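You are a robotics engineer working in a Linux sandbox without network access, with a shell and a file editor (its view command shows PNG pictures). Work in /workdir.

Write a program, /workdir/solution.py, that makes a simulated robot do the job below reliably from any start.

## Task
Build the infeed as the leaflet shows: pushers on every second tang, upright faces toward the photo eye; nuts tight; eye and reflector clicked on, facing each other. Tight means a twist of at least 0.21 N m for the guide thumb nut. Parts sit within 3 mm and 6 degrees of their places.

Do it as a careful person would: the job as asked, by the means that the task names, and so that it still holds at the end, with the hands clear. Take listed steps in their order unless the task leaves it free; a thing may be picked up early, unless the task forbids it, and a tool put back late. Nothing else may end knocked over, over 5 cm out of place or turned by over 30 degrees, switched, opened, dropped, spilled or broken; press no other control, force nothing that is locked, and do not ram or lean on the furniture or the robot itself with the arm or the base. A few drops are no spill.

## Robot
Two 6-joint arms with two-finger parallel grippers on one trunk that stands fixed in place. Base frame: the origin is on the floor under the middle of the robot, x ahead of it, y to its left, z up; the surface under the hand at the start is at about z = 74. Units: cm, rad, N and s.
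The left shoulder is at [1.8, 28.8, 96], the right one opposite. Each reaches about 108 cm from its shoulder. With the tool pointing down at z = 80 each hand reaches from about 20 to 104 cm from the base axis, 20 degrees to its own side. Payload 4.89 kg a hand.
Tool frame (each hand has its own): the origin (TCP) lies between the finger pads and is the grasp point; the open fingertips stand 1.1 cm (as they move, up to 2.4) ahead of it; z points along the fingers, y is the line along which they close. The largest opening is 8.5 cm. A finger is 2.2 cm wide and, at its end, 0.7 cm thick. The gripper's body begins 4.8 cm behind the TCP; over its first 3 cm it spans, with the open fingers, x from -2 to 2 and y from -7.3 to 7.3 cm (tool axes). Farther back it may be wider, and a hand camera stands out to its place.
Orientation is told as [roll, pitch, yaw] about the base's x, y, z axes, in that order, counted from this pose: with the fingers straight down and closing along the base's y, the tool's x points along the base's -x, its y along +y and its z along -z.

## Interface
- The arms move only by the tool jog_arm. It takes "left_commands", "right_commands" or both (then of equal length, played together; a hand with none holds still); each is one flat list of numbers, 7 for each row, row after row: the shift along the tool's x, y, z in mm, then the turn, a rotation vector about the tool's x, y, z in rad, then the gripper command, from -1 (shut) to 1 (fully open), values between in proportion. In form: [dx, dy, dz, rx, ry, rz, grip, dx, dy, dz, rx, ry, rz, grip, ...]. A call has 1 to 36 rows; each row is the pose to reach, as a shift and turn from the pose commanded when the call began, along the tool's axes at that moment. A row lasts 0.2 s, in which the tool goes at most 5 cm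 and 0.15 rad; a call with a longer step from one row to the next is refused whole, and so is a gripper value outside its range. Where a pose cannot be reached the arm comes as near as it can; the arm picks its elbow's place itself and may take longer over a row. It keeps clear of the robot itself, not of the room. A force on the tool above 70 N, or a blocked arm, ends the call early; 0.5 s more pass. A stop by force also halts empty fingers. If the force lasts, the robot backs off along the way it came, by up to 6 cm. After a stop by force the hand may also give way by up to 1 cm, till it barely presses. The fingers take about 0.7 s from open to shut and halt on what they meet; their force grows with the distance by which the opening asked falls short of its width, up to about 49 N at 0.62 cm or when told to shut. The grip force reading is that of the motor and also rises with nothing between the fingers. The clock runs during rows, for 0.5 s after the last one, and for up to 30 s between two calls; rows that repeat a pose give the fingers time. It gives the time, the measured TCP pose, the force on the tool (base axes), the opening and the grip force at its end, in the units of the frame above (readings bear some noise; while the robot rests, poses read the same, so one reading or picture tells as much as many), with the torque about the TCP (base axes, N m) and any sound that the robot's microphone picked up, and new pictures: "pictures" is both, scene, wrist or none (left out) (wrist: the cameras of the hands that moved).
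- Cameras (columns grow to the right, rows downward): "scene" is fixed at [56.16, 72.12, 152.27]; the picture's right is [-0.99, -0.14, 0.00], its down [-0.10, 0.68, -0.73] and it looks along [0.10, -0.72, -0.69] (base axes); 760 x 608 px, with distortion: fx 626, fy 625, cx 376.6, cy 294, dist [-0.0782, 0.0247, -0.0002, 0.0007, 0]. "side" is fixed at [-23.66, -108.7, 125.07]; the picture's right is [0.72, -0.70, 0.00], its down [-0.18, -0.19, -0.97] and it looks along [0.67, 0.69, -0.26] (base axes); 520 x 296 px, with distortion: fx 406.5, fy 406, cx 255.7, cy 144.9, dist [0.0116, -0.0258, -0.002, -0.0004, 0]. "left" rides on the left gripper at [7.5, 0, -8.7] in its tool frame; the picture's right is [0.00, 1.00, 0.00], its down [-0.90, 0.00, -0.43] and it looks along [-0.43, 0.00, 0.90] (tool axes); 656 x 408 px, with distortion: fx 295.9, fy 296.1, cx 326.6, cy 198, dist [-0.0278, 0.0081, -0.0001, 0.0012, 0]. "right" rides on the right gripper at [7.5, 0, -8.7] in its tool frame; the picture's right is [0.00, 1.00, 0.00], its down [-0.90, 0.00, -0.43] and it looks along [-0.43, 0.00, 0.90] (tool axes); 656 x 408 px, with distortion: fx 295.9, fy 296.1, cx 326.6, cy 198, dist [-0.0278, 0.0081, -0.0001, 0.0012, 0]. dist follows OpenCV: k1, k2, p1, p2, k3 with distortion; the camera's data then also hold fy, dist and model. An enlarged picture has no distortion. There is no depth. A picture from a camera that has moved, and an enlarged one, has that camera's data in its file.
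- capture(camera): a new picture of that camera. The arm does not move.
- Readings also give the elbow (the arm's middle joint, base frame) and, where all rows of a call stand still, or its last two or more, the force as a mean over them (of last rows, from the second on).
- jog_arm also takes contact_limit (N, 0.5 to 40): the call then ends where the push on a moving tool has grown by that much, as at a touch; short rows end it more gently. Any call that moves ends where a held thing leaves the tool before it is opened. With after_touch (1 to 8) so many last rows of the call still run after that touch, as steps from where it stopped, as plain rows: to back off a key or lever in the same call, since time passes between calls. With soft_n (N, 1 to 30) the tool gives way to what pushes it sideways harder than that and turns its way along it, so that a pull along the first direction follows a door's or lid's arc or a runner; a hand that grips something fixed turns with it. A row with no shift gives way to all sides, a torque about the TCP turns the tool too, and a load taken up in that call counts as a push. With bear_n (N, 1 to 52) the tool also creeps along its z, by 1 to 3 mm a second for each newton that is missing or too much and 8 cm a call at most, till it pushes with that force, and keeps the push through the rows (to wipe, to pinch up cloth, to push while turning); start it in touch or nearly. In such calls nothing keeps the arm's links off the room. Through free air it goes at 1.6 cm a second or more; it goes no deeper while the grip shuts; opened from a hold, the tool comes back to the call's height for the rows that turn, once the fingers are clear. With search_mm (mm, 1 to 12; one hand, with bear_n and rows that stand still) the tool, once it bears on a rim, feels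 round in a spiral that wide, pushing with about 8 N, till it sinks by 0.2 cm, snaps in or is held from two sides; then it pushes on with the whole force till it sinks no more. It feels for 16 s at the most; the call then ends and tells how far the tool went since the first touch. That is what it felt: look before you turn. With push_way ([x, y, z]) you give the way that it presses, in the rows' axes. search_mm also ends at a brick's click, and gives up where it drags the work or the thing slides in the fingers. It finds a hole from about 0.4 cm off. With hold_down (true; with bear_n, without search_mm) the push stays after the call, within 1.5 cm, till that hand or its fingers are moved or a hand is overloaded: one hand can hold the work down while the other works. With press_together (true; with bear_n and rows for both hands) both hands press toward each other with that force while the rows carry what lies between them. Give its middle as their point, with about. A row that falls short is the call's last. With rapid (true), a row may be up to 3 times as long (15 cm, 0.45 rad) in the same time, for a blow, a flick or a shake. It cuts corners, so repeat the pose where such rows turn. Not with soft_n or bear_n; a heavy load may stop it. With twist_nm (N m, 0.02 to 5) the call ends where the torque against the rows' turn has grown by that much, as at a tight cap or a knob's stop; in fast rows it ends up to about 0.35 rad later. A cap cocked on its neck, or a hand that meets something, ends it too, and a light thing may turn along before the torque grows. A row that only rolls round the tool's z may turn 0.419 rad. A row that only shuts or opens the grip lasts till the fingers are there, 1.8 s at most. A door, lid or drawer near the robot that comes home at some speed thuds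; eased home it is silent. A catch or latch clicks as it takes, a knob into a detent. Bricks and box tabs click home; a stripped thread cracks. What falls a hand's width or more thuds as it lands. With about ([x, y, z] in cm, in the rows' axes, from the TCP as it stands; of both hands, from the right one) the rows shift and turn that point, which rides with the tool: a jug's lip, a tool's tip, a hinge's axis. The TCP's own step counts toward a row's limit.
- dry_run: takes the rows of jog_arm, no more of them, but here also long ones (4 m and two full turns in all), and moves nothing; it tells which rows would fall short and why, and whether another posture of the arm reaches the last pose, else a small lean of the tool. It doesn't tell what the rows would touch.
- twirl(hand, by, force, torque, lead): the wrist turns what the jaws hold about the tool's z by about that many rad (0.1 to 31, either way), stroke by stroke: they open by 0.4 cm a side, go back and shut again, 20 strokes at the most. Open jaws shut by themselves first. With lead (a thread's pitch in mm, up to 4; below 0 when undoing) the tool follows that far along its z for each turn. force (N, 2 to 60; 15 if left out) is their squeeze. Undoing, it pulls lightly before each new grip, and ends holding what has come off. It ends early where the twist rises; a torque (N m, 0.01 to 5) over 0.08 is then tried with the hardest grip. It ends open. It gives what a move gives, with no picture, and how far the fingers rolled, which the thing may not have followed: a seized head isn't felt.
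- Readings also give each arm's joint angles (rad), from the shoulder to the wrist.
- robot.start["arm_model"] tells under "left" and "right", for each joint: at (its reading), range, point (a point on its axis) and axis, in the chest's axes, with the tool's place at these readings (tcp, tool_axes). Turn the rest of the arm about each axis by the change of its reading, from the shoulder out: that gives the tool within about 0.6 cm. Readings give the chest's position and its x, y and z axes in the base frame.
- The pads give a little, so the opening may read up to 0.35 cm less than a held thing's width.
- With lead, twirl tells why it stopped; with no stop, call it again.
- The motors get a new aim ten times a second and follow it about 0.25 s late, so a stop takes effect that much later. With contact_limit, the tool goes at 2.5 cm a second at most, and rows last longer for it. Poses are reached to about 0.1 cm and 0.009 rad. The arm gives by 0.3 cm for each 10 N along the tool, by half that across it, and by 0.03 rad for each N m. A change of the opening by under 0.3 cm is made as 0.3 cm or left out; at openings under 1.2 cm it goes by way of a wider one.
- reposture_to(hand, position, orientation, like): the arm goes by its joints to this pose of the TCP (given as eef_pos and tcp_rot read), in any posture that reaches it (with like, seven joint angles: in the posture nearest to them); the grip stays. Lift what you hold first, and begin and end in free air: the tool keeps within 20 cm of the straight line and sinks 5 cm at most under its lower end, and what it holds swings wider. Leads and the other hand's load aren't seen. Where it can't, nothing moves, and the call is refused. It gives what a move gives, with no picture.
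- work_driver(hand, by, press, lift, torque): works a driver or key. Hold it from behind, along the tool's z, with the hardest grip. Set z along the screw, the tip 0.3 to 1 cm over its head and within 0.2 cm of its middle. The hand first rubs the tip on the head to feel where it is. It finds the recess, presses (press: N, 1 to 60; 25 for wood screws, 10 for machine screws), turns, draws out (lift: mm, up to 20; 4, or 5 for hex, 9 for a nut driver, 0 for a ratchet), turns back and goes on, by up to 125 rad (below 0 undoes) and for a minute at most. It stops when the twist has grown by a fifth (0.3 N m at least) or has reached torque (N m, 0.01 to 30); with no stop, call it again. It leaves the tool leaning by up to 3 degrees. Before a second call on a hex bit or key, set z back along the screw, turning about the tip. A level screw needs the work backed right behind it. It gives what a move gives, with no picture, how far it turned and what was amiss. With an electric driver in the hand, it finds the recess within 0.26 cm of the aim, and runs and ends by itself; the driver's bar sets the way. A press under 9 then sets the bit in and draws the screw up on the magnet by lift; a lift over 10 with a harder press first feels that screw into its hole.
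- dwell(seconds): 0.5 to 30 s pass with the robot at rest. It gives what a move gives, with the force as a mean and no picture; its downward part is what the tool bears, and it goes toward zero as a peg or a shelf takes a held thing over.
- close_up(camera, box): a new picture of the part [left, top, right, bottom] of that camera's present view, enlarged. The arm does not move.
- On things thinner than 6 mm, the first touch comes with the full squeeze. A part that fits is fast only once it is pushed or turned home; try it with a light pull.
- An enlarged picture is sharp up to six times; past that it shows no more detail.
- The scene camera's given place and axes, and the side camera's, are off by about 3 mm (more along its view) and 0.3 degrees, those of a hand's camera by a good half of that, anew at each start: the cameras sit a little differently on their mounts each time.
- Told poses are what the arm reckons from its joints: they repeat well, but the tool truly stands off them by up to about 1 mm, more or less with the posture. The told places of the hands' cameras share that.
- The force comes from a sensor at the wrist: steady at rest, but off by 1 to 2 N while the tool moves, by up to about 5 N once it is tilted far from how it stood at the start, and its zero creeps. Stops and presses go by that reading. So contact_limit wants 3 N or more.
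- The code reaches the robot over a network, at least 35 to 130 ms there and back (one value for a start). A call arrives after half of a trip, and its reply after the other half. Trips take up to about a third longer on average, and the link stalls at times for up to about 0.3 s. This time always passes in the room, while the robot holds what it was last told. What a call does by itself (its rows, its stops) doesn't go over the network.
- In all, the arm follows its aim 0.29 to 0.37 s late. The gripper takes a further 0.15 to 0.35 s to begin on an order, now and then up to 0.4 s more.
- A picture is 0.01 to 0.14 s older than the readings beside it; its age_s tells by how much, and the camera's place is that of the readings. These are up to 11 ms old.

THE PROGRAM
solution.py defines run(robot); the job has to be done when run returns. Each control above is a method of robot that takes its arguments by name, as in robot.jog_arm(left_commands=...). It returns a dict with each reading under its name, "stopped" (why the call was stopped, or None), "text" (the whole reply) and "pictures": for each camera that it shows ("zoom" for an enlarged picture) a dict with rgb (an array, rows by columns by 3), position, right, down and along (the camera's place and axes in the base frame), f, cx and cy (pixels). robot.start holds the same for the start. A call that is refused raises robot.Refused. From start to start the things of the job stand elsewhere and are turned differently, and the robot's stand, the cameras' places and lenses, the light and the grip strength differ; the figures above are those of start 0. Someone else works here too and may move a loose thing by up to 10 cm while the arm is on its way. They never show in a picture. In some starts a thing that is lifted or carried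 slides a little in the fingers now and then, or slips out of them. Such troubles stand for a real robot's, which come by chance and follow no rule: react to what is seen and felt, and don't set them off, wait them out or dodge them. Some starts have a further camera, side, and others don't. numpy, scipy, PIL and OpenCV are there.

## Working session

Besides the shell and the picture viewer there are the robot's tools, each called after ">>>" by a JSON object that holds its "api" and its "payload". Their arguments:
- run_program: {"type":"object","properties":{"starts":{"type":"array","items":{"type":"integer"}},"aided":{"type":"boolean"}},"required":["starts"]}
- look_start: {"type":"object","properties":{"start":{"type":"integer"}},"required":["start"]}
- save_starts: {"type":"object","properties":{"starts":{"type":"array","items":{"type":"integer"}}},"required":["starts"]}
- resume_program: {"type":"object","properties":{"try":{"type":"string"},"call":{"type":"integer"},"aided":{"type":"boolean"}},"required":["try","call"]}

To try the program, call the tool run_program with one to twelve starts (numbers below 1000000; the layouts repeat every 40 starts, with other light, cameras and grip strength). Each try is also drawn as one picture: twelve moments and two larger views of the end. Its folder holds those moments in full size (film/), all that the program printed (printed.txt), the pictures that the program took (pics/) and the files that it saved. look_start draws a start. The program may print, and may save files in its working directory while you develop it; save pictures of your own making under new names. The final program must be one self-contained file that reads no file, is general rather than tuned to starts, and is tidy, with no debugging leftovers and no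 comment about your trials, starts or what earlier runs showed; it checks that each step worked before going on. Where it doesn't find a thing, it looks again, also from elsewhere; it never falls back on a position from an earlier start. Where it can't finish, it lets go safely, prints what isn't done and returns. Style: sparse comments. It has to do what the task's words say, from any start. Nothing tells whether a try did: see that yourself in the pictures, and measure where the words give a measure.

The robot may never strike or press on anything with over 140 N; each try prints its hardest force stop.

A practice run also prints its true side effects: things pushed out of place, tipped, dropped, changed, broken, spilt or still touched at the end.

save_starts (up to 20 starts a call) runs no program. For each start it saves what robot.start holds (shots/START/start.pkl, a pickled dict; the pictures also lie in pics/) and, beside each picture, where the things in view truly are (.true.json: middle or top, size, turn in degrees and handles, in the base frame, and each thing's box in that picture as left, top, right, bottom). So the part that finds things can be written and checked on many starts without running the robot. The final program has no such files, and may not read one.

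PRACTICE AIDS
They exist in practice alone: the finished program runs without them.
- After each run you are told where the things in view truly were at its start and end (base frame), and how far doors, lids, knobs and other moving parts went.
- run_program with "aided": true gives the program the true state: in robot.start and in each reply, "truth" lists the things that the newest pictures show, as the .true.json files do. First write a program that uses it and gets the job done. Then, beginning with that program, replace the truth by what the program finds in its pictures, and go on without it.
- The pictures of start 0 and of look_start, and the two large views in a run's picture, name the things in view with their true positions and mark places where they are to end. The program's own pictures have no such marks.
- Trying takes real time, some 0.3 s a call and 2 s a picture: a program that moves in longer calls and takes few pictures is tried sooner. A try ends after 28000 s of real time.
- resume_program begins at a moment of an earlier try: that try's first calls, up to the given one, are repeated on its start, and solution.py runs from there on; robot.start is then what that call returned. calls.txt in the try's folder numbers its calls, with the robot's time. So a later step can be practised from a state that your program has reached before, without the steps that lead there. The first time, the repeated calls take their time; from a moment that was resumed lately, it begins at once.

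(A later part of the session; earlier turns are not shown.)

```bash
cd /workdir && cat dev/i_task.py
```

```text
# ---------------------------------------------------------------- the job

LEAD_IN = {PUSHER: 1.63, STRIP: 2.6, GUIDE: 1.41, NUT: 1.04, EYE: 1.24, REFLECTOR: 1.24}
SEATED = {PUSHER: 0.55, STRIP: 0.55, GUIDE: 0.55, NUT: 1.5, EYE: 0.8, REFLECTOR: 0.8}
THREAD_PITCH = 1.25
NUT_TORQUE = 0.35


class Job:
    def __init__(self, robot):
        readings = dict(robot.start)
        self.arms = [Arm(robot, hand, readings) for hand in HANDS]
        self.scene = Scene()
        self.busy = set(self.arms)
        self.lost_at = None
        self.searches = 0

    # ---- moving

    def travel(self, arm, goal, load=None):
        """Goes to a pose over the top of everything on the bench and clear of the leaflet."""
        for other in self.busy - {arm}:
            self.park(other)
        self.busy.add(arm)
        self.fly(arm, goal, load)

    def park(self, arm):
        self.busy.discard(arm)
        self.fly(arm, pose((52, arm.side * 55, 104), tool_turn(0)))

    def fly(self, arm, goal, load=None):
        """Rises over all that lies on the bench and goes to the goal, round the front of the leaflet if need be.

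        Over the open bench a small part is carried low, so that a fall does not send it over the edge.
        """
        scene, known = self.scene, self.scene.leaflet is not None
        bodies = [(gripper_shape(round(max(arm.gap, arm.opening), 1)), np.eye(4))] + ([load] if load else [])
        top = max([TABLE + 3.6] + [apply(part.T, part.kind.shape.corners)[:, 2].max() for part in scene.loose])
        level, small = max(top + 1.5, SAFE), load and load[0].radius < 10
        fixtures = [(LEAFLET, scene.leaflet), (SURROUNDINGS, scene.conveyor)]
        infeed = [(CONVEYOR, scene.conveyor)] + [part.body for part in scene.built]
        tall, fixed = known and Room(fixtures), known and Room(fixtures + infeed)
        ahead = scene.leaflet[:3, 1] if known else X

        def room(T, things=tall):
            return min(things.clearance(shape, T @ H, 4.0) for shape, H in bodies) if known else 4.0

        def raised(T, back=0.0):
            lowest = min(apply(T @ H, shape.corners)[:, 2].min() for shape, H in bodies) - 1.0 * bool(load)
            low, high = (arm.within_reach(shifted(T, up * Z - back * ahead), 0.3)
                         for up in (top + 0.6 - lowest, max(level - lowest, 0)))
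            return low if small and room(low, fixed) > 3.5 else high

        def clear(T):
            return next((U for U in (raised(T, back) for back in np.arange(0, 30, 0.7)) if room(U) > 0.9), raised(T))

        ends = corners = [clear(arm.aim), clear(goal)]
        depths = [T[:3, 3] @ ahead for T in ends]
        for limit in max(depths) - np.arange(0, 50, 2.0):
            corners = [raised(T, max(depth - limit, 0)) for T, depth in zip(ends, depths)]
            if all(room(raised(T)) > 2.5 for T in [corners[0], *arm.line(*corners, 1.5)]):
                break
        else:
            raise Trouble(f"the {arm.hand} arm has no way past the leaflet")
        rise = np.arange(2.5, ends[0][2, 3] - arm.aim[2, 3], 2.5)
        path = [arm.within_reach(shifted(arm.aim, up * Z), 0.1) for up in rise]
        for A, B in zip([ends[0], *corners], [*corners, ends[1]]):
            if np.abs(A - B).max() > 0.01:
                path += [A, *map(raised, arm.line(A, B, 4.2))]
        stopped = arm.move(*path, ends[1], step=4.8)
        if stopped:
            raise Trouble(f"the {arm.hand} arm was stopped on its way: {stopped}")

    def retreat(self, arm):
        """Draws the open fingers back along their length."""
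        arm.move(*(arm.within_reach(backed(arm.aim, by), 0.1) for by in (2.5, 5, 7.5)))

    # ---- looking

    def survey(self):
        scene, views = self.scene, {arm: [] for arm in self.arms}
        for spots in (((76, 58), (80, 32), (76, 8)), ((66, 44), (70, 18), (66, -6))):
            for arm in self.arms:
                for x, y in spots:
                    self.travel(arm, pose((x, arm.side * y, 104), tool_turn(-arm.side * np.pi / 2)))
                    views[arm].append(arm.view())
            if scene.find_conveyor(sum(views.values(), [])):
                break
        else:
            raise Trouble("the conveyor was not found")
        scene.find_leaflet(sum(views.values(), []))
        places = [self.calibrate(arm, views[arm]) for arm in self.arms[::-1]]
        scene.conveyor = pose(np.mean(places, 0)[:3, 3], rot(Z * np.mean([heading(T[:, 0]) for T in places])))
        scene.find_leaflet(sum(views.values(), []))
        scene.observe(sum(views.values(), []))

    def calibrate(self, arm, views):
        conveyor = self.scene.conveyor
        for height in (15, 13, 17):
            looks = []
            for way in (arm.side, -arm.side):
                self.travel(arm, pose(apply(conveyor, (1.7 - 3 * way, 0, height)), tool_turn(-way * np.pi / 2)))
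                ends = (apply(conveyor, rectangle(x, 0, 1, 5, 5)) for x in (-9, 12))
                looks.append([arm.view()] + [arm.view(end, 0) for end in ends])
            arm.correction, T, score = calibrate(looks, CONVEYOR, conveyor)
            if score > 0.6:
                views += [look[0] for look in looks]
                for view in views:
                    view.T = view.told @ arm.correction
                return T
        raise Trouble(f"the {arm.hand} camera could not be set against the conveyor")

    def nearest_arm(self, spot):
        arm = min(self.arms, key=lambda arm: np.linalg.norm(arm.kin.base - spot) - 8 * (arm in self.busy))
        arm.opening = OPEN
        return arm

    def search(self, kind, everywhere=False):
        """Looks over the bench until all parts of a sort are known, first where one was lost."""
        def sought(sort):
            return scene.lacks(sort) or everywhere and sort is kind

        scene, tried = self.scene, []
        spots = [apply(scene.conveyor, (x, y, 0)) for x in (-8, 10, 28, 48, -28, -48) for y in (-15, 9)]
        if self.lost_at is not None:
            spots.sort(key=lambda spot: np.linalg.norm(spot - self.lost_at))
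            spots = [self.lost_at + by * X for by in (0, 8, -8)] + spots
        for count, spot in enumerate(spots, self.searches):
            arm = self.nearest_arm(spot)
            self.travel(arm, pose((*spot[:2], TABLE + 19), tool_turn((-1) ** count * np.pi / 2)))
            view = arm.view()
            scene.review([view])
            scene.find_nuts([view])
            for lost in filter(sought, KIT):
                for pixels in Evidence(scene, view, lost).patches(*((12, 300) if lost.long else (0.8, 35)))[:2]:
                    place = view.ground([pixels.mean(0)], TABLE + 3)[0]
                    fresh = all(was is not lost or np.linalg.norm(place - at) > 3 for was, at in tried)
                    if fresh and sought(lost):
                        tried.append((lost, place))
                        ray = None if lost.long else view.ground([pixels.mean(0)] * 2, TABLE + np.c_[[0, 8]])
                        scene.locate([view] + self.look_round(place, ray), lost, pixels)
            if not sought(kind):
                break
        self.searches += 1

    def find_again(self, part, everywhere=False):
        self.scene.loose.remove(part)
        self.lost_at = part.middle
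        self.search(part.kind, everywhere)

    def look_round(self, place, points):
        """Pictures of a place from three sides."""
        arm, views = self.nearest_arm(place), []
        for yaw in sorted((-1.75, 0, 1.75), reverse=bool(yaw_and_lean(arm.aim)[0] > 0)):
            turn = tool_turn(yaw)
            self.travel(arm, pose((*(place + 3 * turn[:, 0])[:2], SAFE + (9 if points is None else 3)), turn))
            views.append(arm.view(points, 4))
        return views

    def close_view(self, arm, kind, T):
        return arm.view(None if kind.long else apply(T, kind.shape.corners), 1.2)

    def inspect(self, arm, part):
        """Measures a loose part from above, and what lies round it. False if it lies otherwise than was thought."""
        scene, kind = self.scene, part.kind
        scene.loose.remove(part)
        views = [arm.view()]
        if not kind.long:
            views.append(self.close_view(arm, kind, part.T))
        found = first = scene.settle(views, part, 0.8 if kind.long else 0.5, scene.bodies())
        if kind in (EYE, REFLECTOR) or found.score < 0.95 and not kind.long:
            found = scene.reconsider(views, found if found.score else Part(kind, part.T), scene.bodies())
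        if found.score < 0.8:
            raise Trouble(f"the {kind.name} is no longer where it was")
        scene.built.append(found)
        scene.observe(views[:1])
        scene.built.remove(found)
        part.T, part.score = found.T, found.score
        scene.loose.append(part)
        return np.linalg.norm(rotvec(inv(first.T) @ found.T)) < 0.3

    def sight_in_hand(self, arm, kind, H):
        """The pose of the held part in the tool's frame; it may have slid along the pads."""
        views, others = [self.close_view(arm, kind, arm.tool @ H)], self.scene.bodies()
        frame, swing = arm.tool @ pose((0, 0, finger_reach(arm.gap) - 0.8)), 0.015 * kind.long
        T, score, _ = fit(views, kind.shape, arm.tool @ H, (0.2, 0.12, 0, 0, 0, swing), others, frame)
        if score < 0.7 or kind.long:
            slid, slid_score, _ = fit(views, kind.shape, arm.tool @ H, (0.4, 0.12, 0.4, 0, 0.12, swing), others, frame)
            if slid_score > score + 0.08:
                T, score = slid, slid_score
        if score < (0.5 if kind is NUT else 0.58):
            raise Trouble(f"the {kind.name} has slid between the fingers")
        return inv(arm.tool) @ T

    def seen_conveyor(self, view, others):
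        """The shift that brings the known scene onto a picture; it makes up for the arm's own small errors."""
        scene = self.scene
        others = others + [part.body for part in scene.built + scene.loose]
        seen, score, _ = fit([view], CONVEYOR, scene.conveyor, (0.2, 0.2, 0.1, 0, 0, 0), others)
        return seen @ inv(scene.conveyor) if score > 0.5 else np.eye(4)

    def check_place(self, arm, kind, place):
        """How far above its place the part is seen."""
        view = arm.view()
        place = self.seen_conveyor(view, [(kind.shape, place)]) @ place
        views, frame = [view] if kind.long else [self.close_view(arm, kind, place)], place @ pose(kind.shape.middle)
        seated, raised = (fit(views, kind.shape, place, (0.1, 0.1, up, 0, pitch * kind.long, 0.01 * kind.long),
                              self.scene.bodies(), frame) for up, pitch in ((0.3, 0), (1.2, 0.06)))
        T, score, _ = raised if raised[1] > seated[1] + 0.06 * (kind is not NUT) else seated
        if score < 0.55:
            raise Trouble(f"the {kind.name} is not seen on its place")
        return apply(T - place, kind.shape.middle)[2]

    # ---- handling

    def take(self, move):
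        """Looks at the part from close by and grips it. Gives the move as it then stands."""
        arm, part, scene = move.arm, move.part, self.scene
        kind, tool = part.kind, move.pick.tools[move.index]
        arm.opening = OPEN
        self.travel(arm, backed(tool, np.clip((SAFE - tool[2, 3] + 1.5) / -tool[2, 2], 7, 12)))
        move = self.inspect(arm, part) and Planner(scene, self.arms, part).renewed(move)
        if not move:
            return None
        scene.loose.remove(part)
        tool = move.pick.tools[move.index]
        arm.move(arm.within_reach(backed(tool, 7), 0.1), opening=move.opening, hold=3)
        if arm.move(arm.within_reach(backed(tool, 3.5), 0.1), tool, step=1.0, hold=1, contact_limit=8):
            raise Trouble(f"the fingers met something on the way to the {kind.name}")
        freedom = (0.6, 0.6, 0, 0, 0, 0) if kind.turned else (0.25, 0.25, 0, 0, 0, 0.25 / kind.shape.radius)
        seen, score, count = fit([self.close_view(arm, kind, part.T)], kind.shape, part.T, freedom, scene.bodies())
        if count < 25:
            seen = part.T
        elif score < 0.5:
            raise Trouble(f"the {kind.name} is not between the fingers")
        if move.width == EDGE_SPAN:
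            arm.move(backed(tool, -0.15))
        arm.grip(0)
        if not max(move.width - 0.45, 0.04) < arm.gap < move.width + 0.3 + move.pick.slack:
            raise Trouble(f"the {kind.name} is not held as it should be")
        error = (inv(arm.tool) @ seen @ inv(part.T) @ tool)[:3, 3]
        move.H = pose(error * [1, 0, 1]) @ inv(move.grasp)
        return move

    def bring(self, move):
        """Lifts the part, by feel if it lies against something, and holds it over its place."""
        arm, kind, above = move.arm, move.part.kind, [shifted(move.pick.T, up * Z) for up in (0.3, 1.5, 3)]
        if move.slide.any() or not move.pick.planner.free(kind.shape, above):
            clear = [shifted(arm.aim, move.slide * t + up * Z) for t, up in ((0, 0.3), (1, 0.3), (1, 3))]
            if arm.move(*clear, step=1.0, contact_limit=15):
                raise Trouble(f"the {kind.name} did not come up freely")
        self.fly(arm, move.place.held @ move.grasp, (kind.shape, move.H))

    def set_down(self, move, held, T, release):
        """Lowers the held part till it bears on the bench."""
        arm, part = move.arm, move.part
        tool = held @ inv(move.H)
        stages = [arm.within_reach(shifted(tool, up * Z), 0.1) for up in (6, 3, 1.2) if tool[2, 3] + up < arm.aim[2, 3]]
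        if not arm.move(*stages, step=1.0, contact_limit=6):
            arm.move(shifted(tool, -0.6 * Z), step=0.2, contact_limit=4)
        if not arm.holds:
            raise Trouble(f"the {part.kind.name} has slipped out")
        part.T = T
        self.scene.loose.append(part)
        self.let_go(arm, release)

    def let_go(self, arm, opening):
        arm.grip(opening)
        self.retreat(arm)

    def turn_over(self, move):
        """Tips the hand, lets a guide roll from its edges onto the lower finger, and slides it off onto its base."""
        arm, low = move.arm, move.tipped(*TIP_LOW)
        if arm.move(move.tipped(0, TIP_BACK[1]), move.tipped(*TIP_HIGH), step=2.0, hold=2):
            raise Trouble("the side guide could not be tipped")
        arm.move(opening=EDGE_SPAN + 0.6, hold=4)
        arm.grip(0)
        if not arm.holds or arm.move(move.tipped(*TIP_BACK), shifted(low, 8 * Z), step=2.0):
            raise Trouble("the side guide was lost as it was turned over")
        if not arm.move(shifted(low, 1.2 * Z), step=1.0, contact_limit=6):
            arm.move(shifted(low, -0.6 * Z), step=0.2, contact_limit=4)
        arm.move(shifted(arm.aim, 0.25 * Z))
        arm.grip(arm.gap + 0.6)
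        arm.move(backed(arm.aim, 3.5), step=0.4)
        self.retreat(arm)
        self.lost_at = low[:3, 3]
        self.search(GUIDE)

    def drag(self, part):
        """Draws a part that the fingers cannot get round into the open, with their tips on its top."""
        plan = Planner(self.scene, self.arms, part).dragging()
        if not plan:
            return
        arm, tool, shift = plan
        self.travel(arm, backed(tool, 7))
        arm.grip(0)
        arm.move(arm.within_reach(backed(tool, 7), 0.1))
        blocked = arm.move(arm.within_reach(backed(tool, 3.5), 0.1), backed(tool, 1.5), step=1.0, contact_limit=6)
        if not blocked and arm.move(shifted(tool, -0.8 * Z), step=0.3, contact_limit=4):
            arm.move(shifted(arm.aim, shift), step=0.3, bear_n=12, push_way=arm.down)
            part.T = shifted(part.T, shift)
        self.retreat(arm)

    def line_up(self, move, H, height):
        """Holds the part so high over its place, by what the camera sees of both. Gives the tool's pose there."""
        arm, kind = move.arm, move.part.kind
        tool = move.place.held @ inv(H)
        for _ in range(3):
            if arm.move(arm.within_reach(shifted(tool, height * Z), 0.1), step=1.0, hold=1, contact_limit=8):
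                raise Trouble(f"the {kind.name} met something over its place")
            H = self.sight_in_hand(arm, kind, move.H)
            before, tool = tool, self.seen_conveyor(arm.view(), [(kind.shape, arm.tool @ H)]) @ move.place.held @ inv(H)
            if np.abs(apply(tool @ H, kind.shape.corners) - apply(before @ H, kind.shape.corners)).max() < 0.35:
                break
        arm.move(arm.within_reach(shifted(tool, (height - 0.3) * Z), 0.1), step=0.5, hold=1, contact_limit=8)
        return tool

    def insert(self, move):
        """Lowers the part onto its tang, studs or peg. Gives the tool's pose for the part's place."""
        arm, kind = move.arm, move.part.kind
        mouth = move.place.T[2, 3] + LEAD_IN[kind] - move.place.held[2, 3]
        for _ in range(3):
            tool = self.line_up(move, self.sight_in_hand(arm, kind, move.H), mouth + 0.7)
            arm.move(shifted(tool, -0.15 * Z * (kind is not STRIP)), step=0.2, contact_limit=8)
            if arm.tool[2, 3] - tool[2, 3] > SEATED[kind]:
                arm.move(hold=10, bear_n=10, search_mm=4, push_way=arm.down)
            if arm.tool[2, 3] - tool[2, 3] < SEATED[kind]:
                return tool
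            arm.move(arm.within_reach(shifted(arm.aim, (mouth + 1.5) * Z), 0.1), step=1.0, hold=1)
        raise Trouble(f"the {kind.name} does not go onto its place")

    def twirl_tight(self, arm, seat):
        """Twirls a nut down its stud, keeping the fingers level with its head. Tells whether it came tight."""
        for height in (0.55, 0.25, 0.1, 0.1, 0.1, 0.1):
            reply = arm.call("twirl", hand=arm.hand, by=31, force=20, torque=NUT_TORQUE, lead=THREAD_PITCH)
            arm.opening, stopped = arm.gap, reply["stopped"] or ""
            slipped_at = re.search(r"at about ([\d.]+) N m", stopped)
            if "torque asked" in stopped or slipped_at and float(slipped_at[1]) > 0.8 * NUT_TORQUE:
                return True
            arm.move(pose(seat[:3, 3] + height * Z, arm.aim[:3, :3]), step=0.5, contact_limit=8)
        return False

    def screw_down(self, move, seat):
        arm = move.arm
        for _ in range(3):
            tight = self.twirl_tight(arm, seat)
            self.let_go(arm, move.release)
            self.fly(arm, backed(seat, 7.5))
            height = self.check_place(arm, NUT, move.place.T)
            if tight and height < 0.35:
                return
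            arm.move(shifted(seat, max(height - 0.2, 0) * Z), step=1.0, contact_limit=8)
        self.retreat(arm)
        raise Stuck("a thumb nut does not come tight on the guide")

    def click_on(self, arm, kind):
        for force in (48, 52, 52):
            arm.move(hold=15, bear_n=force, push_way=arm.down)
            if arm.snapped:
                return
        raise Trouble(f"the {kind.name} did not click on")

    def build_in(self, move):
        arm, part, kind = move.arm, move.part, move.part.kind
        arm.snapped = False
        seat = self.insert(move)
        if kind is NUT:
            self.screw_down(move, seat)
        else:
            if kind in (EYE, REFLECTOR):
                self.click_on(arm, kind)
            self.let_go(arm, move.release)
            if self.check_place(arm, kind, move.place.T) > 0.55:
                raise Trouble(f"the {kind.name} stands too high")
        part.T = move.place.T
        self.scene.built.append(part)

    def recover(self, move):
        """Puts the part back where it lay if it is still held, and frees the hand."""
        arm, held = move.arm, shifted(move.pick.held, move.slide)
        arm.move(hold=3)
        if arm.holds and move.H is not None:
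            with contextlib.suppress(Trouble):
                if np.linalg.norm((arm.tool @ move.H - held)[:3, 3]) > 3.5:
                    self.fly(arm, held @ move.grasp, (move.part.kind.shape, move.H))
                self.set_down(move, held, shifted(move.pick.T, move.slide), move.opening)
            if arm.holds:
                arm.move(shifted(arm.aim, (TABLE + 1 - arm.aim[2, 3]) * Z), step=0.5, contact_limit=5)
        self.lost_at = arm.tool[:3, 3]
        if not arm.opening or arm.tool[2, 3] < SAFE:
            self.let_go(arm, max(arm.opening, min(arm.gap + 0.6, OPEN)))

    def carry_out(self, move):
        try:
            taken = self.take(move)
            if taken:
                move = taken
                self.bring(move)
                if move.place.final:
                    self.build_in(move)
                elif move.overturns:
                    self.turn_over(move)
                else:
                    self.set_down(move, move.place.held, move.place.T, move.release)
                    if move.part.kind.rest(move.part.T)[0] @ move.part.T[2, :3] > -0.99:
                        self.find_again(move.part)
        except Trouble as trouble:
            print("Trying again:", trouble)
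            self.scene.failed_grasps.append(move.pick.tools[move.index])
            self.recover(move)
            self.search(move.part.kind)

    # ---- the order of work

    def open_places(self, kind):
        return [T for T in places_for(kind, self.scene.conveyor)
                if all(part.kind is not kind or np.linalg.norm((part.T - T)[:3, 3]) > 1 for part in self.scene.built)]

    def count_in(self, kind):
        """Counts as built what is seen to sit on its place already."""
        marks = kind.shape.corners * (Z if kind.turned else 1)
        for part, T in itertools.product(list(self.scene.loose), self.open_places(kind)):
            if part.kind is kind and any(np.abs(apply(part.T - T @ twin, marks)).max() < 0.3 for twin in kind.twins):
                self.scene.loose.remove(part)
                self.scene.built.append(Part(kind, T, part.score))

    def shut_in(self, part):
        """Whether the finished infeed would leave no way to take this part."""
        scene = self.scene
        if np.linalg.norm(apply(inv(scene.conveyor), part.middle)[:2] / [24, 13]) > 1:
            return False
        finished = [(kind.shape, T) for kind in KIT for T in places_for(kind, scene.conveyor)]
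        planner = Planner(scene, self.arms, part, bodies=finished + [(CONVEYOR, scene.conveyor)])
        return not planner.cheapest(planner.pick, [planner.pick])

    def next_move(self, kind):
        """The best move for a part of this sort, or for one that has to go out of the way first."""
        scene = self.scene

        def planner_for(part):
            return Planner(scene, self.arms, part, self.open_places(part.kind))

        def aside(parts):
            return next(filter(None, (planner_for(part).aside() for part in parts)), None)

        def distance(part):
            return min([7] + [Room([part.body]).clearance(*planner.part.body, 7) for planner in planners])

        def cheapest(moves, limit=np.inf):
            moves = [move for move in moves if move and move.cost < limit]
            return min(moves, key=lambda move: move.cost + 0.4 * (move.arm not in self.busy), default=None)

        planners = [planner_for(part) for part in scene.loose if part.kind is kind]
        neighbours = sorted((part for part in scene.loose if part.kind is not kind), key=distance)
        return (aside(part for part in scene.loose if part.kind is not PUSHER and self.shut_in(part))
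                or cheapest(planner.best() for planner in planners if planner.part.middle[2] > TABLE + DECK - 1)
                or cheapest(map(Planner.direct, planners), STAGING_COST)
                or cheapest(map(Planner.best, planners))
                or aside(part for part in neighbours if distance(part) < 7))

    def fit_all(self, kind):
        scene, idle = self.scene, 0
        for _ in range(5 * KIT[kind] + 12):
            self.count_in(kind)
            if not self.open_places(kind) or idle > 6:
                break
            move = self.next_move(kind)
            idle = 0 if move else idle + 1
            known = [part for part in scene.loose if part.kind is kind]
            try:
                if move:
                    self.carry_out(move)
                elif known:
                    part = known[idle % len(known)]
                    if idle > 2:
                        self.drag(part)
                    self.find_again(part, everywhere=idle == 2)
                else:
                    self.search(kind)
            except Trouble as trouble:
                print("Trying again:", trouble)
        if self.open_places(kind):
            fate = "was not found" if scene.lacks(kind) else "could not be brought to its place"
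            raise Stuck(f"a {kind.name} {fate}")

    def build(self):
        self.survey()
        for kind in filter(self.scene.lacks, KIT):
            with contextlib.suppress(Trouble):
                self.search(kind)
        for kind in KIT:
            self.fit_all(kind)


def run(robot):
    job = Job(robot)
    try:
        job.build()
    except (Trouble, Stuck) as reason:
        left = {kind: count - sum(part.kind is kind for part in job.scene.built) for kind, count in KIT.items()}
        listed = ", ".join(f"{count} x {kind.name}" for kind, count in left.items() if count)
        print(f"Not done: {reason}. Still to fit: {listed}.")
    for arm in list(job.busy):
        with contextlib.suppress(Trouble):
            job.park(arm)
```

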